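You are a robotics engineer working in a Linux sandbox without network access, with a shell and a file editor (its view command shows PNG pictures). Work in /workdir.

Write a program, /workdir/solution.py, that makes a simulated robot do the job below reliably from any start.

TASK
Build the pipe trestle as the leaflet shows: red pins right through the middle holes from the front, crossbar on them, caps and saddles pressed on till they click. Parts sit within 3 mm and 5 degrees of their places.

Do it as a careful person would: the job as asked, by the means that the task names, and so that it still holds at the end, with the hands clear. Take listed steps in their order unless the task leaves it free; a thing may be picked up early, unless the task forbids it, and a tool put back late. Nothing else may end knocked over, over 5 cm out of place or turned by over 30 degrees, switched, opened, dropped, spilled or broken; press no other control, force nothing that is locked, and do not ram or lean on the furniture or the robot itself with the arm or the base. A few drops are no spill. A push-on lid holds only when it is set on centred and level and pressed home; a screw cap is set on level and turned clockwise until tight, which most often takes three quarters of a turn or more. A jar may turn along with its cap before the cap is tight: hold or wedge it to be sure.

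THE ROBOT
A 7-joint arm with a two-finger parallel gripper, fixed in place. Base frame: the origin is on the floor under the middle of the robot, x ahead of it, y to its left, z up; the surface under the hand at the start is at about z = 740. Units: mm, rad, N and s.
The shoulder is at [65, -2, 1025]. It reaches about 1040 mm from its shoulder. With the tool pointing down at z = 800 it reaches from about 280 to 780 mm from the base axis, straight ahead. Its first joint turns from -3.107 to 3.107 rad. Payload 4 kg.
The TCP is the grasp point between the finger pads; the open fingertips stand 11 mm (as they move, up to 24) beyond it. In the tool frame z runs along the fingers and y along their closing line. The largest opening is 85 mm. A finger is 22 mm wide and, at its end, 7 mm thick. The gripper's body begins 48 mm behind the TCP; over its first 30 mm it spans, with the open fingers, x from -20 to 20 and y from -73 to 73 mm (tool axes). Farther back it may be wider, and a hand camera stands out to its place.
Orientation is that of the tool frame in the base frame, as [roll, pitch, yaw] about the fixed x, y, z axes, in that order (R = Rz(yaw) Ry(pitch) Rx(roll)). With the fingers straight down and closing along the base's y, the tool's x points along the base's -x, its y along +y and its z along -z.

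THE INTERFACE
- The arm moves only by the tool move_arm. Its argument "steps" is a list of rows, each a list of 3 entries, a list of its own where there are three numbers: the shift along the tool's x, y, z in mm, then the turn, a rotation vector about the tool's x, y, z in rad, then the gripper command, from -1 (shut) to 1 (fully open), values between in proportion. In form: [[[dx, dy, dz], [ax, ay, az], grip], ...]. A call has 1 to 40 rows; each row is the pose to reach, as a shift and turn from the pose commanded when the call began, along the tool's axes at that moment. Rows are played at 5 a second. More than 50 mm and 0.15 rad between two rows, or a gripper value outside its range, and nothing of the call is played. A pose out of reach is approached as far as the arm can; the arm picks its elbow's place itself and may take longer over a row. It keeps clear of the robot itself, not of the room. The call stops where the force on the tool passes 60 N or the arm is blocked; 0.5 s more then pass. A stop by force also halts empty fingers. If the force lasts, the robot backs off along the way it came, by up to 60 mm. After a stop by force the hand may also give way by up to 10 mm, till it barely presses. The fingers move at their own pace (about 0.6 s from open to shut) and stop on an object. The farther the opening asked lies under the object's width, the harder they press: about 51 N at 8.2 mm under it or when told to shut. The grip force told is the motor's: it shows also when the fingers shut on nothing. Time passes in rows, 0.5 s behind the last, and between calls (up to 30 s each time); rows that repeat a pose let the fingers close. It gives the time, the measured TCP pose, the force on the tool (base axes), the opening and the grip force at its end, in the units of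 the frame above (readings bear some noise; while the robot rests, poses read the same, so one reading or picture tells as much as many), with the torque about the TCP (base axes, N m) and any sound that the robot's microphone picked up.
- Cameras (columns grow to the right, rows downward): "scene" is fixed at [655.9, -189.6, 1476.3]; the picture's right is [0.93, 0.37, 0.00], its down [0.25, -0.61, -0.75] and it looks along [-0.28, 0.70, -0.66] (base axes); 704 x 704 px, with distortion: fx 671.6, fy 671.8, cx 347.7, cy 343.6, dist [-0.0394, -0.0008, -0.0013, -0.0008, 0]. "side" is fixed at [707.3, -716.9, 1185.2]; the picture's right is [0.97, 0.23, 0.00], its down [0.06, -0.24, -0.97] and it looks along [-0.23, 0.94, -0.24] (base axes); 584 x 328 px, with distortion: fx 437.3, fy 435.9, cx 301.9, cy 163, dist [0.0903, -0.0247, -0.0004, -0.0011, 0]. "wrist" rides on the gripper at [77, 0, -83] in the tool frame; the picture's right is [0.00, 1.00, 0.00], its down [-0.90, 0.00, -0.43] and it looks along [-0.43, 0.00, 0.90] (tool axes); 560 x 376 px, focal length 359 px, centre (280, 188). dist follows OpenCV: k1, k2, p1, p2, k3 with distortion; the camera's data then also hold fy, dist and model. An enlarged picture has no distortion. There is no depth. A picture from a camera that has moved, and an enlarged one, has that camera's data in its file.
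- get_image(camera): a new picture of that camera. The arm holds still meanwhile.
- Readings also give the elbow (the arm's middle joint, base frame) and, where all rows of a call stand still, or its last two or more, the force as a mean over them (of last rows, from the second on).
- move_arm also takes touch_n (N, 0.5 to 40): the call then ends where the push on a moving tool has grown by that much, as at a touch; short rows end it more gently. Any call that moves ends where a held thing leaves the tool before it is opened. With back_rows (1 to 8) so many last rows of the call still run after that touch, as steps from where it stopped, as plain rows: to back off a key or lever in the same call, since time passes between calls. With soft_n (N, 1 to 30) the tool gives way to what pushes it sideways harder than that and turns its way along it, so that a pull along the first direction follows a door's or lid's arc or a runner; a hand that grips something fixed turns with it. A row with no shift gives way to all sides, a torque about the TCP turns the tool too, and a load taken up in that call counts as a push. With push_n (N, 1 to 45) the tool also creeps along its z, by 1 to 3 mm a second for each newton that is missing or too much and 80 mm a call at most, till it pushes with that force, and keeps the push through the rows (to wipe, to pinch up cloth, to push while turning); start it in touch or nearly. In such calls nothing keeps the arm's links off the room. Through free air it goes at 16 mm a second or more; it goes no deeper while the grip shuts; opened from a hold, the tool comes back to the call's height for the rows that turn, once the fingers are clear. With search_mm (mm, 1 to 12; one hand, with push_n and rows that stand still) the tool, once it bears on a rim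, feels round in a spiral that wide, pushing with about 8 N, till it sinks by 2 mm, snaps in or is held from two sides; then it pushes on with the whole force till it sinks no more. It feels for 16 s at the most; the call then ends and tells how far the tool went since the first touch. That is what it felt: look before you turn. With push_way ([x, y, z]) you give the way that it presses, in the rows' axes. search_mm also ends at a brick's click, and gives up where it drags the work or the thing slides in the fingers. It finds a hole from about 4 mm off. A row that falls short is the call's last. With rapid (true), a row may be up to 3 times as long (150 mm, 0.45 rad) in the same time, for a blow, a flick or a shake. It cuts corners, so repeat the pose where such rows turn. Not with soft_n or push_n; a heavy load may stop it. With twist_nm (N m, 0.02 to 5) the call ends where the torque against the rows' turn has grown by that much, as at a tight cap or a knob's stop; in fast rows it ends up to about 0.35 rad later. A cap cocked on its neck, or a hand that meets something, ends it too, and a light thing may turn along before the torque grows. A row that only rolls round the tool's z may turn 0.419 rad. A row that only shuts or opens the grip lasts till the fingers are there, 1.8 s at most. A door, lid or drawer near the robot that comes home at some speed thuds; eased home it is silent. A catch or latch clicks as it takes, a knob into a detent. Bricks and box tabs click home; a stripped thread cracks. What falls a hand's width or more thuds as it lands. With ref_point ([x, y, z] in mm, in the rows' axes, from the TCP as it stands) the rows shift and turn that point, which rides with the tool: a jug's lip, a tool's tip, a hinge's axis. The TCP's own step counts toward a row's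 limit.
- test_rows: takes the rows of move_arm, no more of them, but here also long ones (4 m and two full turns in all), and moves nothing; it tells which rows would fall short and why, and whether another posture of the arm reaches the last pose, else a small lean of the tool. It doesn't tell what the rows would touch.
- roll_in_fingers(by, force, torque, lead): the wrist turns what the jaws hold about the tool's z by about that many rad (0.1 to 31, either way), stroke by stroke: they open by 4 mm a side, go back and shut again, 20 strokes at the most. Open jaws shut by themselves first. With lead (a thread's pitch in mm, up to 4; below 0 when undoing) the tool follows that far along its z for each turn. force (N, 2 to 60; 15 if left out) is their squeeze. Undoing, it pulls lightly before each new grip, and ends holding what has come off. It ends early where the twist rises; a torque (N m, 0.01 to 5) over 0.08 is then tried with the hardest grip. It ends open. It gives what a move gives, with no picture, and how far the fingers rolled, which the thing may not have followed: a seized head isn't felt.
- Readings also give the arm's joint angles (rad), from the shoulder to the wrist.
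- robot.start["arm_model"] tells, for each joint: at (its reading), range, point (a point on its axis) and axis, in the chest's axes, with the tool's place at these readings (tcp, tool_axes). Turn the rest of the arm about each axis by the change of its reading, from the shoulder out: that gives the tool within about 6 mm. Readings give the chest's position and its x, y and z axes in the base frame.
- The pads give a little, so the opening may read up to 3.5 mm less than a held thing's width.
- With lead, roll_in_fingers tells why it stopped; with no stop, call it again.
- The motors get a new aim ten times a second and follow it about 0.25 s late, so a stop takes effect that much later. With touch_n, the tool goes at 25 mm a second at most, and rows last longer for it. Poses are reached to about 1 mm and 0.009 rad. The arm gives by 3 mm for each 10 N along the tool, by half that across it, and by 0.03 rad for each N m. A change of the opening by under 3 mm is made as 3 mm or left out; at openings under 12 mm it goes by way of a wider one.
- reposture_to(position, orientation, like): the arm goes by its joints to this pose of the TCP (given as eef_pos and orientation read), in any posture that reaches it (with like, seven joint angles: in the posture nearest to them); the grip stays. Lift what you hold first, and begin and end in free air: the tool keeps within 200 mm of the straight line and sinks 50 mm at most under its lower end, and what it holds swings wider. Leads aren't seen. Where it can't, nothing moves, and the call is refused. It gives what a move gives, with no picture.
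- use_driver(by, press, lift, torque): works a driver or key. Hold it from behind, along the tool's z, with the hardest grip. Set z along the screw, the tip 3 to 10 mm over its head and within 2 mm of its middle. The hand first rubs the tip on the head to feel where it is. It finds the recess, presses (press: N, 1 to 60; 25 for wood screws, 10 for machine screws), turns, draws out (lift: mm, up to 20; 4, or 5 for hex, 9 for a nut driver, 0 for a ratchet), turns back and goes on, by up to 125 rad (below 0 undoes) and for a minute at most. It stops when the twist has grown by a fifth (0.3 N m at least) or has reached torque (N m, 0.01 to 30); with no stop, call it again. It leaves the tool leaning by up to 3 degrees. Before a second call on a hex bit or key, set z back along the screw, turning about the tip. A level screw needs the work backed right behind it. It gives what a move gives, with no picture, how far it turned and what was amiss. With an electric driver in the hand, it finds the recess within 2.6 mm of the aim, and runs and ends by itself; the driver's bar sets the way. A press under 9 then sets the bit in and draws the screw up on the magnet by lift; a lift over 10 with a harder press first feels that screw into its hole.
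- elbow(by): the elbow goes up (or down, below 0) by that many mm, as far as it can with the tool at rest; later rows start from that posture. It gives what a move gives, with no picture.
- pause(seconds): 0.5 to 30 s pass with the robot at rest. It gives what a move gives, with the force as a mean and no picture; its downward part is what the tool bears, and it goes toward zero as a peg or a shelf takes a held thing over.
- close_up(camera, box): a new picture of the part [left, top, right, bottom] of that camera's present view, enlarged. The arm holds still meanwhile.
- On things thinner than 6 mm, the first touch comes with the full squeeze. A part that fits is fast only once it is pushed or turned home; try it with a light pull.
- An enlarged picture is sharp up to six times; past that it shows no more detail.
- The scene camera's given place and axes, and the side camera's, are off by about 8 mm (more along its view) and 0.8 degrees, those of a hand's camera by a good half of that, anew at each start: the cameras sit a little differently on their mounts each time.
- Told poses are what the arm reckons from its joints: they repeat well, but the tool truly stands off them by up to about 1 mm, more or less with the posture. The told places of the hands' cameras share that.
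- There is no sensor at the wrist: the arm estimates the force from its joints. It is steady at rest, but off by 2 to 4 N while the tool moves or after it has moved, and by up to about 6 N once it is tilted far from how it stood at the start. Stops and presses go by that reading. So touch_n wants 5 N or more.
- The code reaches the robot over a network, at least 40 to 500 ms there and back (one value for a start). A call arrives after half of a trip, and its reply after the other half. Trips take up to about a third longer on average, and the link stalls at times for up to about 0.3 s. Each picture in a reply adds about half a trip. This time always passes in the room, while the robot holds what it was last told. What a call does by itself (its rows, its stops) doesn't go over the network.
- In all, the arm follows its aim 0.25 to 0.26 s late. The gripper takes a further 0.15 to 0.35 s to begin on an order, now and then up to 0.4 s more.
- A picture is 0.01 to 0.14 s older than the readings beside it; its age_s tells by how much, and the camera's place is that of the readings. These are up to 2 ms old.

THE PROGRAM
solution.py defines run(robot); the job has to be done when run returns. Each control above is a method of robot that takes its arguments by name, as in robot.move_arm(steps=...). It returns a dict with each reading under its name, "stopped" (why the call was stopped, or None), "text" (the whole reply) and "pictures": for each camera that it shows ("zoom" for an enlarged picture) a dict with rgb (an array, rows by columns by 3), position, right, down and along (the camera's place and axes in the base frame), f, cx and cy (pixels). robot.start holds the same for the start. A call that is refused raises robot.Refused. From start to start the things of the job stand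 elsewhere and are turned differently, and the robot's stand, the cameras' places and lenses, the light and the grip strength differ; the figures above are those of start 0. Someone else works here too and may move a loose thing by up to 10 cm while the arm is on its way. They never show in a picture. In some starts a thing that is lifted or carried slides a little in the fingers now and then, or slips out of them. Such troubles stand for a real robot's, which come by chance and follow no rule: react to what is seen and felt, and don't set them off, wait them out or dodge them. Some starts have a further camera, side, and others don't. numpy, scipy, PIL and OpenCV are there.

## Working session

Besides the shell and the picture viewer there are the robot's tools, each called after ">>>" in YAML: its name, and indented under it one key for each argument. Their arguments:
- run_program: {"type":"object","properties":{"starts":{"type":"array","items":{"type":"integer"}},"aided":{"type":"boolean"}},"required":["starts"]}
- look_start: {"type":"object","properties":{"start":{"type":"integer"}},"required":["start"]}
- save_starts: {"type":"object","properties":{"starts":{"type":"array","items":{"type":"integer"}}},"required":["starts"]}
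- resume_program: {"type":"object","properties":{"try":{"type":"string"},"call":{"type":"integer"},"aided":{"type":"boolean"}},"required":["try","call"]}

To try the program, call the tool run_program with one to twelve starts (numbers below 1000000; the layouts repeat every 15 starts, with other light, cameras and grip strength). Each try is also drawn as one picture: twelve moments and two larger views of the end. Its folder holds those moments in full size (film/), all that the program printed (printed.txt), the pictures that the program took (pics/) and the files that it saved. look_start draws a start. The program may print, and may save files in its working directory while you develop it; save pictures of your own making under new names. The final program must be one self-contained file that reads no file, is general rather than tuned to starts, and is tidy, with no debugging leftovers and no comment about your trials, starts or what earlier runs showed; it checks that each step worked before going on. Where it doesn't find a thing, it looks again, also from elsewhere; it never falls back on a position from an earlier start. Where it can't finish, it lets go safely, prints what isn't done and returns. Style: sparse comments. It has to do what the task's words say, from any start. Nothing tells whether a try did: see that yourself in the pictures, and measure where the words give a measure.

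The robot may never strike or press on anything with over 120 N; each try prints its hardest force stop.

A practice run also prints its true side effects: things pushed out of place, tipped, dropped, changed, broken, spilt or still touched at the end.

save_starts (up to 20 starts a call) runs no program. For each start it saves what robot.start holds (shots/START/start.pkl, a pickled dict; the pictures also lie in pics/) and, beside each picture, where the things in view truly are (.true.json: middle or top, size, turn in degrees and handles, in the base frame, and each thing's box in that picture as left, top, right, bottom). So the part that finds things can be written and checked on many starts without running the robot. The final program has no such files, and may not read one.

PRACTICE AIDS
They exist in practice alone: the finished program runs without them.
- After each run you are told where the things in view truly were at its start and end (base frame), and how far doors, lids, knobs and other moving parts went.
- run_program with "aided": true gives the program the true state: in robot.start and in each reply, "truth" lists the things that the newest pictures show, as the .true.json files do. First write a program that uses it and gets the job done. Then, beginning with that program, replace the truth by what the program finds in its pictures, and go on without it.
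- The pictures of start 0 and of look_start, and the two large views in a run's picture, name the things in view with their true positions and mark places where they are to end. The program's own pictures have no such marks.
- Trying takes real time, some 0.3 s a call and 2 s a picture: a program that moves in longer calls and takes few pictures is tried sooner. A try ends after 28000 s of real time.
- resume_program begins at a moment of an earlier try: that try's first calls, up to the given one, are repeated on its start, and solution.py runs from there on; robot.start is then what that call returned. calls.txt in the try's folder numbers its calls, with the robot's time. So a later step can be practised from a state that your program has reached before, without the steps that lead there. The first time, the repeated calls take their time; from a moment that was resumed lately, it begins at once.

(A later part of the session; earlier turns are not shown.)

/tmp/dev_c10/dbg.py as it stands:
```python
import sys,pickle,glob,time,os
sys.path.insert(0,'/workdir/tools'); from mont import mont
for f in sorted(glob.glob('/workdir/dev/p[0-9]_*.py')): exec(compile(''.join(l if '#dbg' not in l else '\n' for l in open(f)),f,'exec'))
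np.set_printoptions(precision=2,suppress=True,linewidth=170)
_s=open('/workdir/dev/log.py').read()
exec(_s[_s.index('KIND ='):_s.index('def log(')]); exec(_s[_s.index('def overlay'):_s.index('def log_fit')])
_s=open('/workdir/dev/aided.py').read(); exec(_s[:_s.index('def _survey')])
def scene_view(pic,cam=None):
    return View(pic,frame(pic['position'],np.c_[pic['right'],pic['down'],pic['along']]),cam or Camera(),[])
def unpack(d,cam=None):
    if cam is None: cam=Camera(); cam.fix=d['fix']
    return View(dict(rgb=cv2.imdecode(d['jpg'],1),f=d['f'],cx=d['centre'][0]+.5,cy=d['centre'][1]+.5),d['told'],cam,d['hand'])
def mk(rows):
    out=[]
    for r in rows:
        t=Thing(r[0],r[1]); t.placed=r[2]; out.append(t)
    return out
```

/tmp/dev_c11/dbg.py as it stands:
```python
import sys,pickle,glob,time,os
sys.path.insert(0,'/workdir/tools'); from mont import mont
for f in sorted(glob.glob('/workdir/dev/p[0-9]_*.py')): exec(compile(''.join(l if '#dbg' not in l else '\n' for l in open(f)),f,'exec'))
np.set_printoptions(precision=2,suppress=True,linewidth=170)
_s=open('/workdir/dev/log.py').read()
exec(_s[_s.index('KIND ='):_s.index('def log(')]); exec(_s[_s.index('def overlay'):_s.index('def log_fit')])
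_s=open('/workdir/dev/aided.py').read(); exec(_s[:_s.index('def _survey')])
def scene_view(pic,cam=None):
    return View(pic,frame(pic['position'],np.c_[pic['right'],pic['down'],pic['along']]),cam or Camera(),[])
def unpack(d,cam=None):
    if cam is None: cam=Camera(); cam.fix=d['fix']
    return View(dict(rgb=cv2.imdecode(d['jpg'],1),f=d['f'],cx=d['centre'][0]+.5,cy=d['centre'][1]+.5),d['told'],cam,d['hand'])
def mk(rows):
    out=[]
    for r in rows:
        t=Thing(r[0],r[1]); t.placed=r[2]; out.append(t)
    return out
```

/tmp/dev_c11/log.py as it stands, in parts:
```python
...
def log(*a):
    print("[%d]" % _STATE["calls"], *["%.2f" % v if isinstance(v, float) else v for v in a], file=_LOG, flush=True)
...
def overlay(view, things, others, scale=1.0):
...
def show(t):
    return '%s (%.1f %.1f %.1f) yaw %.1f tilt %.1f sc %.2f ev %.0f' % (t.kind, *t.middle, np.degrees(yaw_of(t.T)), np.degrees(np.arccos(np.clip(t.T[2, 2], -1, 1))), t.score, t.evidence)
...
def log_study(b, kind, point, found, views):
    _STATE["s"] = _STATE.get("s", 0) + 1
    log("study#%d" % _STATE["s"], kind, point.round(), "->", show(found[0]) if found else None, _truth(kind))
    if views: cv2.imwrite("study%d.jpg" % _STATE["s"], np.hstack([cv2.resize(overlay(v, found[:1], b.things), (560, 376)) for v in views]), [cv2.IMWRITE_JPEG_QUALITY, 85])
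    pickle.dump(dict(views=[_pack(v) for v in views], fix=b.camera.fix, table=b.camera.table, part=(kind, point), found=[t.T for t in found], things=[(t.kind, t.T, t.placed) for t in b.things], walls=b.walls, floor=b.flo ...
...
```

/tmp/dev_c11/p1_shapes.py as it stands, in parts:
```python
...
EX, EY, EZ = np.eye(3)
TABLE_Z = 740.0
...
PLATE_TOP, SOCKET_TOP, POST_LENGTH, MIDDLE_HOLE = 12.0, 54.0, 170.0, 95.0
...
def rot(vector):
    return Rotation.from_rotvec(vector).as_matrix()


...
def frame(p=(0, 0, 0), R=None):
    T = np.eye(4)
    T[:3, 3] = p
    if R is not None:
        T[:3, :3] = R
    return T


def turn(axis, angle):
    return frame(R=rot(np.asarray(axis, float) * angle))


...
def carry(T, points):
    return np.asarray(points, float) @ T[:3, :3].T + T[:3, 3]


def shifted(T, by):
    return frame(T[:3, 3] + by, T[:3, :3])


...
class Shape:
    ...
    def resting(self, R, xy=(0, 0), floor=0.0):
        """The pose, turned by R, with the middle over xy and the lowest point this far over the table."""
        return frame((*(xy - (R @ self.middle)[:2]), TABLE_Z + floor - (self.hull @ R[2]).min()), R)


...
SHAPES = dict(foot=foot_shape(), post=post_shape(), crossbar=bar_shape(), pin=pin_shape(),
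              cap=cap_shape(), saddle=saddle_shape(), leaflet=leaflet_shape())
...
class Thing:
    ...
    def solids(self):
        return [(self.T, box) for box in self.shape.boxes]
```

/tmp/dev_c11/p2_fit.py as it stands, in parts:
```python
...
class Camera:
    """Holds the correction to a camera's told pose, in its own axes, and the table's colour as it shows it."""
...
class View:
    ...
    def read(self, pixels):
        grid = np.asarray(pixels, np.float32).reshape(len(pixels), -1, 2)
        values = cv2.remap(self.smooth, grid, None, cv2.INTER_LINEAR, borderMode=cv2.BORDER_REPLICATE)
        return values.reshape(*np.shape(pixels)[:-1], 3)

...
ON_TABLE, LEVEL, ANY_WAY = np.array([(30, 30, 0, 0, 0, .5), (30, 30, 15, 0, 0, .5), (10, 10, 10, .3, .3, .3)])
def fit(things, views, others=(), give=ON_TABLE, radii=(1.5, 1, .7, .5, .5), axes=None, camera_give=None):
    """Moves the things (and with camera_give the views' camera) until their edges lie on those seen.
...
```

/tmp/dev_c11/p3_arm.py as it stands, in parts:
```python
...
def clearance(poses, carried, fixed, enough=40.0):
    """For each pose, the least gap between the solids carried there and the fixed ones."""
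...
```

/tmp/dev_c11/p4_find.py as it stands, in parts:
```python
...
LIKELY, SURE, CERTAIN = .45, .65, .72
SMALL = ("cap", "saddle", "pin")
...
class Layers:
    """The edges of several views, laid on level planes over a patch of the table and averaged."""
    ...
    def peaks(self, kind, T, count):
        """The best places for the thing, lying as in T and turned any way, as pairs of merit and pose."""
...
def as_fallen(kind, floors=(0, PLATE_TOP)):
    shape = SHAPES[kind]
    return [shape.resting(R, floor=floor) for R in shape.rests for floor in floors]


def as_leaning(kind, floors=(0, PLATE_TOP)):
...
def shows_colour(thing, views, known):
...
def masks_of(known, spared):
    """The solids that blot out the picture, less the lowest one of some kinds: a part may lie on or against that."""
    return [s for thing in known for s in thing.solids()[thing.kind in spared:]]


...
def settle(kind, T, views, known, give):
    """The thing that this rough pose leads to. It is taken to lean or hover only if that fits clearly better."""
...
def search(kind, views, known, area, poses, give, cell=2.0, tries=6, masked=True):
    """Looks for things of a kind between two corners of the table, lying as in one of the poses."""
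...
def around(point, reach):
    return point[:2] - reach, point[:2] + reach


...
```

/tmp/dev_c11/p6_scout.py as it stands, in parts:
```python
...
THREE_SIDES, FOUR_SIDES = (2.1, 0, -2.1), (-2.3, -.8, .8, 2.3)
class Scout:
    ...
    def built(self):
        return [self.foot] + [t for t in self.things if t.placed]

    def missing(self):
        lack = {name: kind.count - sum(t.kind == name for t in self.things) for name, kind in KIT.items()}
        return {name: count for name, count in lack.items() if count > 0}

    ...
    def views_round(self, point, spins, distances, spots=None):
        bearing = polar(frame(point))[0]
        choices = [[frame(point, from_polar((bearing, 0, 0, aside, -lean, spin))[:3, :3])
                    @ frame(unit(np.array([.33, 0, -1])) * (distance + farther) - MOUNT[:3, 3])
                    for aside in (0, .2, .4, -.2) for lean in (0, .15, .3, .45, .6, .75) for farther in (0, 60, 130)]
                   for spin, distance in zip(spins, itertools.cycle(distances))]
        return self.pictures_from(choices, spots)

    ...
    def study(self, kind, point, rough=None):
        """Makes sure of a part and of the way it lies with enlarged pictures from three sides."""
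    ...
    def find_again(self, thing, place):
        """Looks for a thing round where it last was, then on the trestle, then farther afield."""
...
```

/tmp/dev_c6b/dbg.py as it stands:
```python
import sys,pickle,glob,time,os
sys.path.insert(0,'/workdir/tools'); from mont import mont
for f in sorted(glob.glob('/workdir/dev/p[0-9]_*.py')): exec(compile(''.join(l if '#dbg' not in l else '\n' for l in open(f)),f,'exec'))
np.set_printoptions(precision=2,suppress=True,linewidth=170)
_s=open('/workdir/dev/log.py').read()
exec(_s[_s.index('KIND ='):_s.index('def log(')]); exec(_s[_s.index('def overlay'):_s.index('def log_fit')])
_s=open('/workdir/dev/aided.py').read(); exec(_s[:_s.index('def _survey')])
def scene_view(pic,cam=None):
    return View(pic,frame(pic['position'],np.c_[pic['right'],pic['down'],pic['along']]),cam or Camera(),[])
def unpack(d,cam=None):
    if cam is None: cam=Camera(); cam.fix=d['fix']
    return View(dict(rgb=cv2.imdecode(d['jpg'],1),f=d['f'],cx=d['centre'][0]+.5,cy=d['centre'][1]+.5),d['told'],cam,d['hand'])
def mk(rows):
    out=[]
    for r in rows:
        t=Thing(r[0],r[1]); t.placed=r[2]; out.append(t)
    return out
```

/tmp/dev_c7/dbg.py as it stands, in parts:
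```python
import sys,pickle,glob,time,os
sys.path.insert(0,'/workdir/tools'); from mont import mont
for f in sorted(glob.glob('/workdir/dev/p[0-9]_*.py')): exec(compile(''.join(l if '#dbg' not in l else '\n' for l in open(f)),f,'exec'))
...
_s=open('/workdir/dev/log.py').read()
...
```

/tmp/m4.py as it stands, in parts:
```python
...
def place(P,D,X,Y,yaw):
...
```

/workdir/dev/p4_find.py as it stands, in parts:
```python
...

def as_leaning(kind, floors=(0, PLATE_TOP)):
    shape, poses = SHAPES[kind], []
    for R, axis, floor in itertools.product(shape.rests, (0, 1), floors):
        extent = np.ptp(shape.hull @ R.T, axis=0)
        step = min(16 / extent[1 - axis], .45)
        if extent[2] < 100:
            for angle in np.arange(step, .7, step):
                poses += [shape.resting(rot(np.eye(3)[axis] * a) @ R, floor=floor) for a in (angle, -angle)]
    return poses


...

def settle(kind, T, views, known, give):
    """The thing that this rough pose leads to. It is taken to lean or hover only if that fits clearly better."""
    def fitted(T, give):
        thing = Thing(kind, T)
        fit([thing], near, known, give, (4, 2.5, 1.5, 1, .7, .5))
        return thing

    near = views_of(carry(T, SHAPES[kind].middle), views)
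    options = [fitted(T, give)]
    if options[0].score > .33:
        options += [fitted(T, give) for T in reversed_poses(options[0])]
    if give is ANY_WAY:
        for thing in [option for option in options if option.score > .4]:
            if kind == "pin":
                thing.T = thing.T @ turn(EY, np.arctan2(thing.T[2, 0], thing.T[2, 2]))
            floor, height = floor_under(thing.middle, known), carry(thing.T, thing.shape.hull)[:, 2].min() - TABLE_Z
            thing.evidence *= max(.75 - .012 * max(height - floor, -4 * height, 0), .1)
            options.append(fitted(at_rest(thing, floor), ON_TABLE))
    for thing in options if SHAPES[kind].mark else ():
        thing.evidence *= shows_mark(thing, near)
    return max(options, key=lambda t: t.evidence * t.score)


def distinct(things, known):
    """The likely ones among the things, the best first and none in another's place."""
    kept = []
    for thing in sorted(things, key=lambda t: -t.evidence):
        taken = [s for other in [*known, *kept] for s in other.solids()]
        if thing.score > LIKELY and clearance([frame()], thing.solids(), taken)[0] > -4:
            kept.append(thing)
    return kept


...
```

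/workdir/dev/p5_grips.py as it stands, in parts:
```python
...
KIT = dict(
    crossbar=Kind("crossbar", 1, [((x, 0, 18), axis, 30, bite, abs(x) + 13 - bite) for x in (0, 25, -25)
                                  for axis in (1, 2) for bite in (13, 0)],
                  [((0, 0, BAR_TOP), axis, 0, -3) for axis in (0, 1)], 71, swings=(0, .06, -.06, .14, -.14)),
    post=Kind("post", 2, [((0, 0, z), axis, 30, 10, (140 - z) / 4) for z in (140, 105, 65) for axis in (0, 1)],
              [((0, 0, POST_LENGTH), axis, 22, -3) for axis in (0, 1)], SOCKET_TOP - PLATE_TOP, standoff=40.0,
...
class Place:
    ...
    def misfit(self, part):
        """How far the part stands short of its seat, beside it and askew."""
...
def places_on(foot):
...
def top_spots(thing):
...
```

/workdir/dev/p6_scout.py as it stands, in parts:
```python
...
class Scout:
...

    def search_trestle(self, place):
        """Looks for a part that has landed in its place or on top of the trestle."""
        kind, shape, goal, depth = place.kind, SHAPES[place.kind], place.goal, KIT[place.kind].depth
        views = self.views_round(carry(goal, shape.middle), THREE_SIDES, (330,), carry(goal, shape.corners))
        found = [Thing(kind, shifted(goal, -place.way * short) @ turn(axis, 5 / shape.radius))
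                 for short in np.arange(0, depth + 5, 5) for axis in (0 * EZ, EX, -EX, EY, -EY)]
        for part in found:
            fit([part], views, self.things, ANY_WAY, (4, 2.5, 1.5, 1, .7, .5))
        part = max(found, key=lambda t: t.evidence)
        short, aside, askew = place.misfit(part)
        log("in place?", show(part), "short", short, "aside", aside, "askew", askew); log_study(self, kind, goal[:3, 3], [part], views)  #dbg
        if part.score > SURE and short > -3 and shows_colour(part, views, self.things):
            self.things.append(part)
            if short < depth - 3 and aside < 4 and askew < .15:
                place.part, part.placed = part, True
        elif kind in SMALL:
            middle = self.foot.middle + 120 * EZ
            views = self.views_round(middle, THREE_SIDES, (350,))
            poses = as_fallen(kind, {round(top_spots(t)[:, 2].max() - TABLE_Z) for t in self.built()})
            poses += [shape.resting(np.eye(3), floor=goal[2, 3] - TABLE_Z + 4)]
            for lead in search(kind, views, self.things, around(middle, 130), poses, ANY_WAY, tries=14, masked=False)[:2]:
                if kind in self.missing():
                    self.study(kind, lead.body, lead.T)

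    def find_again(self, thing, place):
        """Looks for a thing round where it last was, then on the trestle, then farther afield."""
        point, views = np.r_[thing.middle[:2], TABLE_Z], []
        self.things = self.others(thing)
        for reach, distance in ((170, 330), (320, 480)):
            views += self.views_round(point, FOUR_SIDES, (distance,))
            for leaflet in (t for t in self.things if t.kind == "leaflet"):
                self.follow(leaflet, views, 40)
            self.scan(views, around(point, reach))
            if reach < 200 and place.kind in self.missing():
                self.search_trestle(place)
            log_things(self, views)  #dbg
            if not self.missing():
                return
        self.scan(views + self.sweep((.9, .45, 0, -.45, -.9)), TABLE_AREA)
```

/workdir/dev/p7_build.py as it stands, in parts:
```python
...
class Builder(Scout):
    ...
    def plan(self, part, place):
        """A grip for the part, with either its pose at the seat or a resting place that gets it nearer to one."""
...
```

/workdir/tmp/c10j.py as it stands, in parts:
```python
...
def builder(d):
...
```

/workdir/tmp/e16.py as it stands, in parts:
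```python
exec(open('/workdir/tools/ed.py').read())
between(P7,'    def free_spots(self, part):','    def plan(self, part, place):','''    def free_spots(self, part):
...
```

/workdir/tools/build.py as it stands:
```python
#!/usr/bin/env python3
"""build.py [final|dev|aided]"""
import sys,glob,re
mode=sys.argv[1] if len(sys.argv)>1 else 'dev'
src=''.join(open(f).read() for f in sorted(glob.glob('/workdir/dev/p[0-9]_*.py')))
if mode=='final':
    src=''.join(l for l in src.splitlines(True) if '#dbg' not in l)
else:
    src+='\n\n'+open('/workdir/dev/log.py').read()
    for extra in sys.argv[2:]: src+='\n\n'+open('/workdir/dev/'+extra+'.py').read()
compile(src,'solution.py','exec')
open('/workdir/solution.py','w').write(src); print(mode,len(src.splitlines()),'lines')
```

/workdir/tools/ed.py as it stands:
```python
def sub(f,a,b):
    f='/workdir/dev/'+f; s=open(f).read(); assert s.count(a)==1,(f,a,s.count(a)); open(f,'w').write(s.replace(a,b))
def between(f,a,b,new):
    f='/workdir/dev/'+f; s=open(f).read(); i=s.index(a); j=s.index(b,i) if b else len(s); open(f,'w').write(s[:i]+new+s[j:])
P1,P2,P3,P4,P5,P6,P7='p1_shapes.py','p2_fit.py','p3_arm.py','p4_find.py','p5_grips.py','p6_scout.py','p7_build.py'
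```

View /workdir/tmp/a.png

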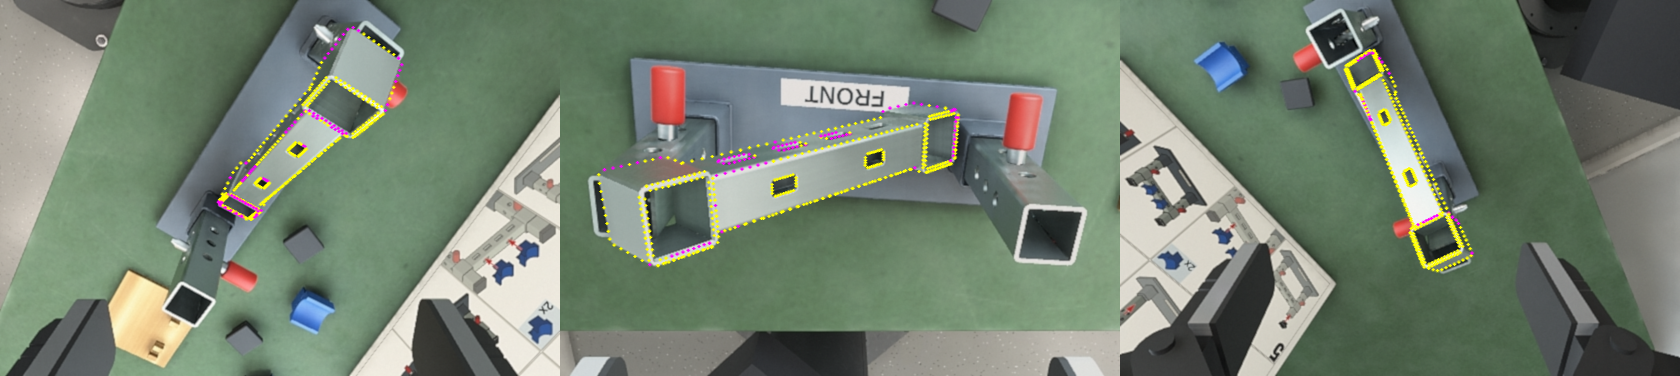

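```bash
cd /workdir && cat > tmp/c11c.py <<'EOF'
exec(open('/workdir/dev/dbg.py').read())
sh=SHAPES['crossbar']
for name in ('study1','scan2'):
  d=pickle.load(open(f'/workdir/runs/035_start178/{name}.pkl','rb'))
  cam=Camera(); cam.fix=d['fix']; cam.table=d['table']
  views=[unpack(v,cam) for v in d['views']]; things=mk(d['things'])
  for masked in (True,False):
    layers=Layers(views,masks_of(things,("foot","leaflet")) if masked else [],*around(things[0].middle,130),2.0,1.2*sh.radius+10)
    for a in (.6,.68,.74,.81,.88,.95):
      for floor in (0,12):
        T=sh.resting(rot(EY*a),floor=floor)
        m,P=layers.peaks('crossbar',T,1)[0]
        th=settle('crossbar',P,views,things,ANY_WAY)
        print(name,masked,a,floor,'%.2f'%m,show(Thing('crossbar',P))[:50],'->',show(th), clearance([frame()],th.solids(),[s for t in things for s in t.solids()]))
EOF
python3 tmp/c11c.py
```

```text
study1 True 0.6 0 0.27 crossbar (356.8 330.2 821.8) yaw -44.1 tilt 34.4 s -> crossbar (356.9 330.6 821.4) yaw -43.8 tilt 146.4 sc 0.39 ev -26 [-29.15]
study1 True 0.6 12 0.28 crossbar (356.8 328.2 833.8) yaw -46.5 tilt 34.4 s -> crossbar (356.8 329.5 829.7) yaw -47.2 tilt 143.5 sc 0.46 ev 3 [-26.48]
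study1 True 0.68 0 0.28 crossbar (356.8 328.2 828.5) yaw -48.3 tilt 39.0 s -> crossbar (358.0 328.3 829.5) yaw -48.1 tilt 143.2 sc 0.45 ev -0 [-23.78]
study1 True 0.68 12 0.34 crossbar (356.8 324.2 840.5) yaw -45.9 tilt 39.0 s -> crossbar (356.4 323.3 839.6) yaw -46.7 tilt 40.4 sc 0.52 ev 57 [-30.05]
study1 True 0.74 0 0.32 crossbar (358.8 322.2 833.2) yaw -45.3 tilt 42.4 s -> crossbar (358.2 321.9 835.3) yaw -45.8 tilt 42.5 sc 0.48 ev 27 [-30.91]
study1 True 0.74 12 0.40 crossbar (356.8 320.2 845.2) yaw -45.3 tilt 42.4 s -> crossbar (356.7 320.1 849.3) yaw -44.9 tilt 46.3 sc 0.81 ev 335 [-19.11]
study1 True 0.81 0 0.38 crossbar (356.8 322.2 838.2) yaw -45.0 tilt 46.4 s -> crossbar (357.3 321.2 843.5) yaw -44.7 tilt 45.7 sc 0.61 ev 142 [-24.61]
study1 True 0.81 12 0.51 crossbar (356.8 320.2 850.2) yaw -45.0 tilt 46.4 s -> crossbar (356.6 320.2 849.2) yaw -44.8 tilt 46.3 sc 0.82 ev 345 [-19.12]
study1 True 0.88 0 0.37 crossbar (352.8 324.2 842.8) yaw -44.7 tilt 50.4 s -> crossbar (354.8 324.1 844.9) yaw -43.5 tilt 49.8 sc 0.53 ev 74 [-18.92]
study1 True 0.88 12 0.36 crossbar (352.8 324.2 854.8) yaw -44.7 tilt 50.4 s -> crossbar (356.6 320.2 849.1) yaw -44.8 tilt 133.6 sc 0.80 ev 162 [-19.17]
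study1 True 0.95 0 0.27 crossbar (348.8 330.2 846.9) yaw -42.0 tilt 54.4 s -> crossbar (351.1 328.9 843.6) yaw -43.2 tilt 127.7 sc 0.55 ev 42 [-19.96]
study1 True 0.95 12 0.24 crossbar (348.8 326.2 858.9) yaw -42.0 tilt 54.4 s -> crossbar (350.7 326.7 855.5) yaw -41.9 tilt 125.9 sc 0.41 ev -20 [-8.98]
study1 False 0.6 0 0.30 crossbar (354.8 330.2 821.8) yaw -46.5 tilt 34.4 s -> crossbar (355.0 328.8 822.3) yaw -47.7 tilt 146.4 sc 0.53 ev 25 [-25.86]
study1 False 0.6 12 0.31 crossbar (356.8 328.2 833.8) yaw -48.8 tilt 34.4 s -> crossbar (356.9 329.0 831.5) yaw -48.2 tilt 143.6 sc 0.47 ev 7 [-23.76]
study1 False 0.68 0 0.30 crossbar (356.8 326.2 828.5) yaw -45.9 tilt 39.0 s -> crossbar (356.3 325.2 833.0) yaw -46.7 tilt 140.2 sc 0.53 ev 28 [-28.8]
study1 False 0.68 12 0.40 crossbar (356.8 322.2 840.5) yaw -45.9 tilt 39.0 s -> crossbar (356.7 321.9 843.1) yaw -46.2 tilt 42.2 sc 0.53 ev 64 [-31.44]
study1 False 0.74 0 0.37 crossbar (356.8 326.2 833.2) yaw -45.3 tilt 42.4 s -> crossbar (357.3 324.2 839.3) yaw -45.8 tilt 136.6 sc 0.49 ev 19 [-28.85]
study1 False 0.74 12 0.45 crossbar (358.8 320.2 845.2) yaw -42.8 tilt 42.4 s -> crossbar (356.7 320.0 849.4) yaw -44.9 tilt 46.2 sc 0.82 ev 342 [-19.13]
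study1 False 0.81 0 0.38 crossbar (356.8 322.2 838.2) yaw -45.0 tilt 46.4 s -> crossbar (357.3 321.2 843.5) yaw -44.7 tilt 45.7 sc 0.61 ev 142 [-24.61]
study1 False 0.81 12 0.58 crossbar (356.8 320.2 850.2) yaw -45.0 tilt 46.4 s -> crossbar (356.6 320.2 849.2) yaw -44.8 tilt 46.3 sc 0.82 ev 345 [-19.12]
study1 False 0.88 0 0.40 crossbar (352.8 324.2 842.8) yaw -44.7 tilt 50.4 s -> crossbar (354.8 324.1 844.9) yaw -43.5 tilt 49.8 sc 0.53 ev 74 [-18.92]
study1 False 0.88 12 0.40 crossbar (354.8 324.2 854.8) yaw -44.7 tilt 50.4 s -> crossbar (356.6 320.1 849.2) yaw -44.9 tilt 133.7 sc 0.79 ev 155 [-19.09]
study1 False 0.95 0 0.33 crossbar (348.8 330.2 846.9) yaw -42.0 tilt 54.4 s -> crossbar (351.1 328.9 843.6) yaw -43.2 tilt 127.7 sc 0.55 ev 42 [-19.96]
study1 False 0.95 12 0.25 crossbar (362.8 314.2 858.9) yaw -45.0 tilt 54.4 s -> crossbar (362.7 315.5 857.4) yaw -45.2 tilt 127.4 sc 0.43 ev -11 [0.05]
scan2 True 0.6 0 0.08 crossbar (341.0 352.4 821.8) yaw 125.4 tilt 34.4 s -> crossbar (341.0 352.4 821.8) yaw 125.4 tilt 34.4 sc 0.00 ev 0 [-15.67]
scan2 True 0.6 12 0.08 crossbar (327.0 368.4 833.8) yaw 120.8 tilt 34.4 s -> crossbar (327.0 368.4 833.8) yaw 120.8 tilt 34.4 sc 0.00 ev 0 [-8.75]
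scan2 True 0.68 0 0.07 crossbar (317.0 358.4 828.5) yaw 113.6 tilt 39.0 s -> crossbar (317.0 358.4 828.5) yaw 113.6 tilt 39.0 sc 0.00 ev 0 [-20.38]
scan2 True 0.68 12 0.07 crossbar (319.0 370.4 840.5) yaw 116.0 tilt 39.0 s -> crossbar (319.0 370.4 840.5) yaw 116.0 tilt 39.0 sc 0.00 ev 0 [-4.73]
scan2 True 0.74 0 0.07 crossbar (371.0 408.4 833.2) yaw 178.7 tilt 42.4 s -> crossbar (371.0 408.4 833.2) yaw 178.7 tilt 42.4 sc 0.00 ev 0 [-14.82]
scan2 True 0.74 12 0.07 crossbar (327.0 378.4 845.2) yaw 123.4 tilt 42.4 s -> crossbar (327.0 378.4 845.2) yaw 123.4 tilt 42.4 sc 0.00 ev 0 [-3.41]
scan2 True 0.81 0 0.07 crossbar (315.0 368.4 838.2) yaw 116.5 tilt 46.4 s -> crossbar (315.0 368.4 838.2) yaw 116.5 tilt 46.4 sc 0.00 ev 0 [-14.34]
scan2 True 0.81 12 0.07 crossbar (301.0 374.4 850.2) yaw 105.9 tilt 46.4 s -> crossbar (301.0 374.4 850.2) yaw 105.9 tilt 46.4 sc 0.00 ev 0 [0.]
scan2 True 0.88 0 0.08 crossbar (237.0 374.4 842.8) yaw 25.1 tilt 50.4 sc -> crossbar (237.0 374.4 842.8) yaw 25.1 tilt 50.4 sc 0.00 ev 0 [-21.21]
scan2 True 0.88 12 0.09 crossbar (329.0 386.4 854.8) yaw 128.4 tilt 50.4 s -> crossbar (329.0 386.4 854.8) yaw 128.4 tilt 50.4 sc 0.00 ev 0 [-2.8]
scan2 True 0.95 0 0.08 crossbar (309.0 372.4 846.9) yaw 114.0 tilt 54.4 s -> crossbar (309.0 372.4 846.9) yaw 114.0 tilt 54.4 sc 0.00 ev 0 [-12.86]
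scan2 True 0.95 12 0.07 crossbar (329.0 400.4 858.9) yaw 135.0 tilt 54.4 s -> crossbar (329.0 400.4 858.9) yaw 135.0 tilt 54.4 sc 0.00 ev 0 [-0.]
scan2 False 0.6 0 0.10 crossbar (377.0 398.4 821.8) yaw 171.9 tilt 34.4 s -> crossbar (377.0 398.4 821.8) yaw 171.9 tilt 34.4 sc 0.00 ev 0 [-15.25]
scan2 False 0.6 12 0.10 crossbar (375.0 414.4 833.8) yaw 176.5 tilt 34.4 s -> crossbar (375.0 414.4 833.8) yaw 176.5 tilt 34.4 sc 0.00 ev 0 [-5.78]
scan2 False 0.68 0 0.11 crossbar (297.0 320.4 828.5) yaw 96.6 tilt 39.0 sc -> crossbar (297.0 320.4 828.5) yaw 96.6 tilt 39.0 sc 0.00 ev 0 [-31.12]
scan2 False 0.68 12 0.11 crossbar (371.0 422.4 840.5) yaw -178.8 tilt 39.0  -> crossbar (371.0 422.4 840.5) yaw -178.8 tilt 39.0 sc 0.00 ev 0 [-3.94]
scan2 False 0.74 0 0.11 crossbar (331.0 338.4 833.2) yaw 118.3 tilt 42.4 s -> crossbar (331.0 338.4 833.2) yaw 118.3 tilt 42.4 sc 0.00 ev 0 [-27.06]
scan2 False 0.74 12 0.11 crossbar (245.0 340.4 845.2) yaw 62.9 tilt 42.4 sc -> crossbar (245.0 340.4 845.2) yaw 62.9 tilt 42.4 sc 0.00 ev 0 [-13.55]
scan2 False 0.81 0 0.11 crossbar (301.0 324.4 838.2) yaw 100.6 tilt 46.4 s -> crossbar (301.0 324.4 838.2) yaw 100.6 tilt 46.4 sc 0.00 ev 0 [-35.4]
scan2 False 0.81 12 0.11 crossbar (299.0 332.4 850.2) yaw 97.9 tilt 46.4 sc -> crossbar (299.0 332.4 850.2) yaw 97.9 tilt 46.4 sc 0.00 ev 0 [-29.86]
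scan2 False 0.88 0 0.11 crossbar (315.0 332.4 842.8) yaw 111.6 tilt 50.4 s -> crossbar (315.0 332.4 842.8) yaw 111.6 tilt 50.4 sc 0.00 ev 0 [-36.09]
scan2 False 0.88 12 0.12 crossbar (355.0 430.4 854.8) yaw -170.2 tilt 50.4  -> crossbar (355.0 430.4 854.8) yaw -170.2 tilt 50.4 sc 0.00 ev 0 [-4.31]
scan2 False 0.95 0 0.11 crossbar (297.0 328.4 846.9) yaw 99.0 tilt 54.4 sc -> crossbar (297.0 328.4 846.9) yaw 99.0 tilt 54.4 sc 0.00 ev 0 [-36.76]
scan2 False 0.95 12 0.11 crossbar (291.0 340.4 858.9) yaw 93.0 tilt 54.4 sc -> crossbar (291.0 340.4 858.9) yaw 93.0 tilt 54.4 sc 0.00 ev 0 [-30.19]
```

```bash
cd /workdir && cat > tmp/e17.py <<'EOF'
exec(open('/workdir/tools/ed.py').read())
sub(P4,'def as_leaning(kind, floors=(0, PLATE_TOP)):','def as_leaning(kind, floors=(0, PLATE_TOP), least=0.0, most=.7):')
sub(P4,'for angle in np.arange(step, .7, step):','for angle in np.arange(least + step, most, step):')
sub(P4,'''    """The likely ones among the things, the best first and none in another's place."""''','''    """The likely ones among the things, the best first and none in another's place; a sleeve may be round a post."""''')
sub(P4,'''        taken = [s for other in [*known, *kept] for s in other.solids()]
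''','''        hooked = thing.kind == "crossbar" and thing.score > SURE
        taken = [s for other in [*known, *kept] if not (hooked and other.placed) for s in other.solids()]
''')
between(P6,'    def search_trestle(self, place):','    def find_again(self, thing, place):','''    def search_place(self, place):
        """Looks for a part that has landed in its place, or is part of the way in."""
        kind, shape, goal, depth = place.kind, SHAPES[place.kind], place.goal, KIT[place.kind].depth
        views = self.views_round(carry(goal, shape.middle), THREE_SIDES, (330,), carry(goal, shape.corners))
        poses = [shifted(goal, -place.way * short) @ turn(axis, 5 / shape.radius)
                 for short in np.arange(0, depth + 5, 5) for axis in (0 * EZ, EX, -EX, EY, -EY)]
        if kind == "pin":  # it droops once its tip is out of the post's far wall
            poses += [goal @ frame((0, 23, 0)) @ turn(EX, droop) @ turn(EZ, aside) @ frame((0, -23 - short, 0))
                      for short in range(15, depth, 5) for droop in (.2, .35, .5) for aside in (-.15, 0, .15)]
        found = [Thing(kind, T) for T in poses]
        for part in found:
            fit([part], views, self.things, ANY_WAY, (4, 2.5, 1.5, 1, .7, .5))
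        part = max(found, key=lambda t: t.evidence)
        short, aside, askew = place.misfit(part)
        log("in place?", show(part), "short", short, "aside", aside, "askew", askew); log_study(self, kind, goal[:3, 3], [part], views)  #dbg
        if part.score > SURE and short > -3 and shows_colour(part, views, self.things):
            self.things.append(part)
            if short < depth - 3 and aside < 4 and askew < .15:
                place.part, part.placed = part, True

    def search_trestle(self, place):
        """Looks for a part that lies on top of the trestle or leans steeply on it."""
        kind, middle = place.kind, self.foot.middle + 120 * EZ
        views = self.views_round(middle, THREE_SIDES, (350,))
        poses = as_fallen(kind, {round(top_spots(t)[:, 2].max() - TABLE_Z) for t in self.built()})
        if kind in SMALL:
            poses += [SHAPES[kind].resting(np.eye(3), floor=place.goal[2, 3] - TABLE_Z + 4)]
        else:
            poses += as_leaning(kind, least=.6, most=1.15)
        for lead in search(kind, views, self.things, around(middle, 130), poses, ANY_WAY, tries=14, masked=False)[:2]:
            if kind in self.missing():
                self.study(kind, lead.body, lead.T)

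''')
sub(P6,'''            if reach < 200 and place.kind in self.missing():
                self.search_trestle(place)
''','''            for search_on in (self.search_place, self.search_trestle) if reach < 200 else ():
                if place.kind in self.missing():
                    search_on(place)
''')
EOF
python3 tmp/e17.py && cat > tmp/c11d.py <<'EOF'
exec(open('/workdir/tmp/c10j.py').read().split("if __name__")[0])
def load(f):
    d=pickle.load(open(f,'rb')); cam=Camera(); cam.fix=d['fix']; cam.table=d['table']
    b=builder(d); views=[unpack(v,cam) for v in d['views']]; b.views_round=lambda *a,**k: views
    P=places_on(b.foot)
    for p in P:
        try: g=p.goal
        except Exception: continue
        for t in b.things:
            if t.placed and t.kind==p.kind and np.linalg.norm(t.T[:3,3]-g[:3,3])<20: p.part=t
    return b,P,views
if __name__=='__main__':
    b,P,v=load('/workdir/runs/035_start178/study1.pkl'); t=time.time(); b.search_trestle(P[4]); print(show(b.things[-1]),time.time()-t)
    t=time.time(); p=b.plan(b.things[-1],P[4]); print(p and (p[0].point,p[2] is None,np.degrees(np.arccos(-(b.things[-1].T@p[1])[2,2]))),time.time()-t)
    for n in (8,11,21):
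        b,P,v=load(f'/workdir/runs/035_start178/study{n}.pkl'); t=time.time(); b.search_place(P[3]); print(show(b.things[-1]),P[3].misfit(b.things[-1]),time.time()-t)
    cv2.imwrite('/workdir/tmp/a.png',np.hstack([overlay(x,b.things[-1:],b.things) for x in v]))
    if b.things[-1].kind=='pin':
        p=b.plan(b.things[-1],P[3]); print(p and (p[0].point,p[2] is None,np.degrees(np.arccos(-(b.things[-1].T@p[1])[2,2]))))
    b,P,v=load('/workdir/runs/035_start178/study23.pkl'); t=time.time(); b.search_trestle(P[4]); print(show(b.things[-1]),time.time()-t)
EOF
python3 tmp/c11d.py
```

```text
crossbar (356.6 320.2 849.2) yaw -44.8 tilt 46.3 sc 0.82 ev 343 26.123581886291504
(array([ 0.,  0., 18.]), False, np.float64(23.835636614541006)) 0.10132479667663574
pin (320.9 406.4 836.7) yaw 158.1 tilt 36.9 sc 0.91 ev 92 (np.float64(21.738593663749068), np.float64(23.860619082092885), np.float64(0.4810933449455703)) 4.655282735824585
pin (320.7 406.6 836.9) yaw 144.9 tilt 24.2 sc 0.75 ev 60 (np.float64(21.701929286656085), np.float64(23.850899455778386), np.float64(0.48032711570202896)) 4.763982772827148
pin (320.4 407.0 837.7) yaw 151.9 tilt 27.4 sc 0.86 ev 78 (np.float64(21.66924638151523), np.float64(23.402775814936394), np.float64(0.48298075789508915)) 4.596800804138184
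(array([ 0., -4.,  0.]), False, np.float64(27.41949571528349))
pin (436.7 234.7 847.0) yaw 131.3 tilt 0.0 sc 0.00 ev 0 18.671842098236084
```

```bash
cd /workdir && cat > tmp/e18.py <<'EOF'
exec(open('/workdir/tools/ed.py').read())
sub(P4,'''def settle(kind, T, views, known, give):''','''def unroll(thing):
    """A pin looks the same however it is rolled, so it is taken to be level across."""
    if thing.kind == "pin":
        thing.T = thing.T @ turn(EY, np.arctan2(thing.T[2, 0], thing.T[2, 2]))


def settle(kind, T, views, known, give):''')
sub(P4,'''            if kind == "pin":
                thing.T = thing.T @ turn(EY, np.arctan2(thing.T[2, 0], thing.T[2, 2]))
            floor,''','''            unroll(thing)
            floor,''')
sub(P6,'''        part = max(found, key=lambda t: t.evidence)
        short,''','''        part = max(found, key=lambda t: t.evidence)
        unroll(part)
        short,''')
EOF
python3 tmp/e18.py && python3 tmp/c11d.py && python3 tools/build.py dev
```

```text
crossbar (356.6 320.2 849.2) yaw -44.8 tilt 46.3 sc 0.82 ev 343 27.129367351531982
(array([ 0.,  0., 18.]), False, np.float64(23.835636614541006)) 0.09077572822570801
pin (320.9 406.4 836.7) yaw 145.5 tilt 24.2 sc 0.91 ev 92 (np.float64(21.738593663749068), np.float64(23.860619082092885), np.float64(0.4810933449455703)) 4.544651031494141
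pin (320.7 406.6 836.9) yaw 145.4 tilt 24.2 sc 0.75 ev 60 (np.float64(21.701929286656085), np.float64(23.850899455778386), np.float64(0.48032711570202896)) 4.555788516998291
pin (320.4 407.0 837.7) yaw 146.2 tilt 23.9 sc 0.86 ev 78 (np.float64(21.66924638151523), np.float64(23.402775814936394), np.float64(0.48298075789508926)) 4.611373424530029
(array([ 0., -4.,  0.]), False, np.float64(23.916889113995072))
pin (436.7 234.7 847.0) yaw 131.3 tilt 0.0 sc 0.00 ev 0 18.702995538711548
dev 2013 lines
```

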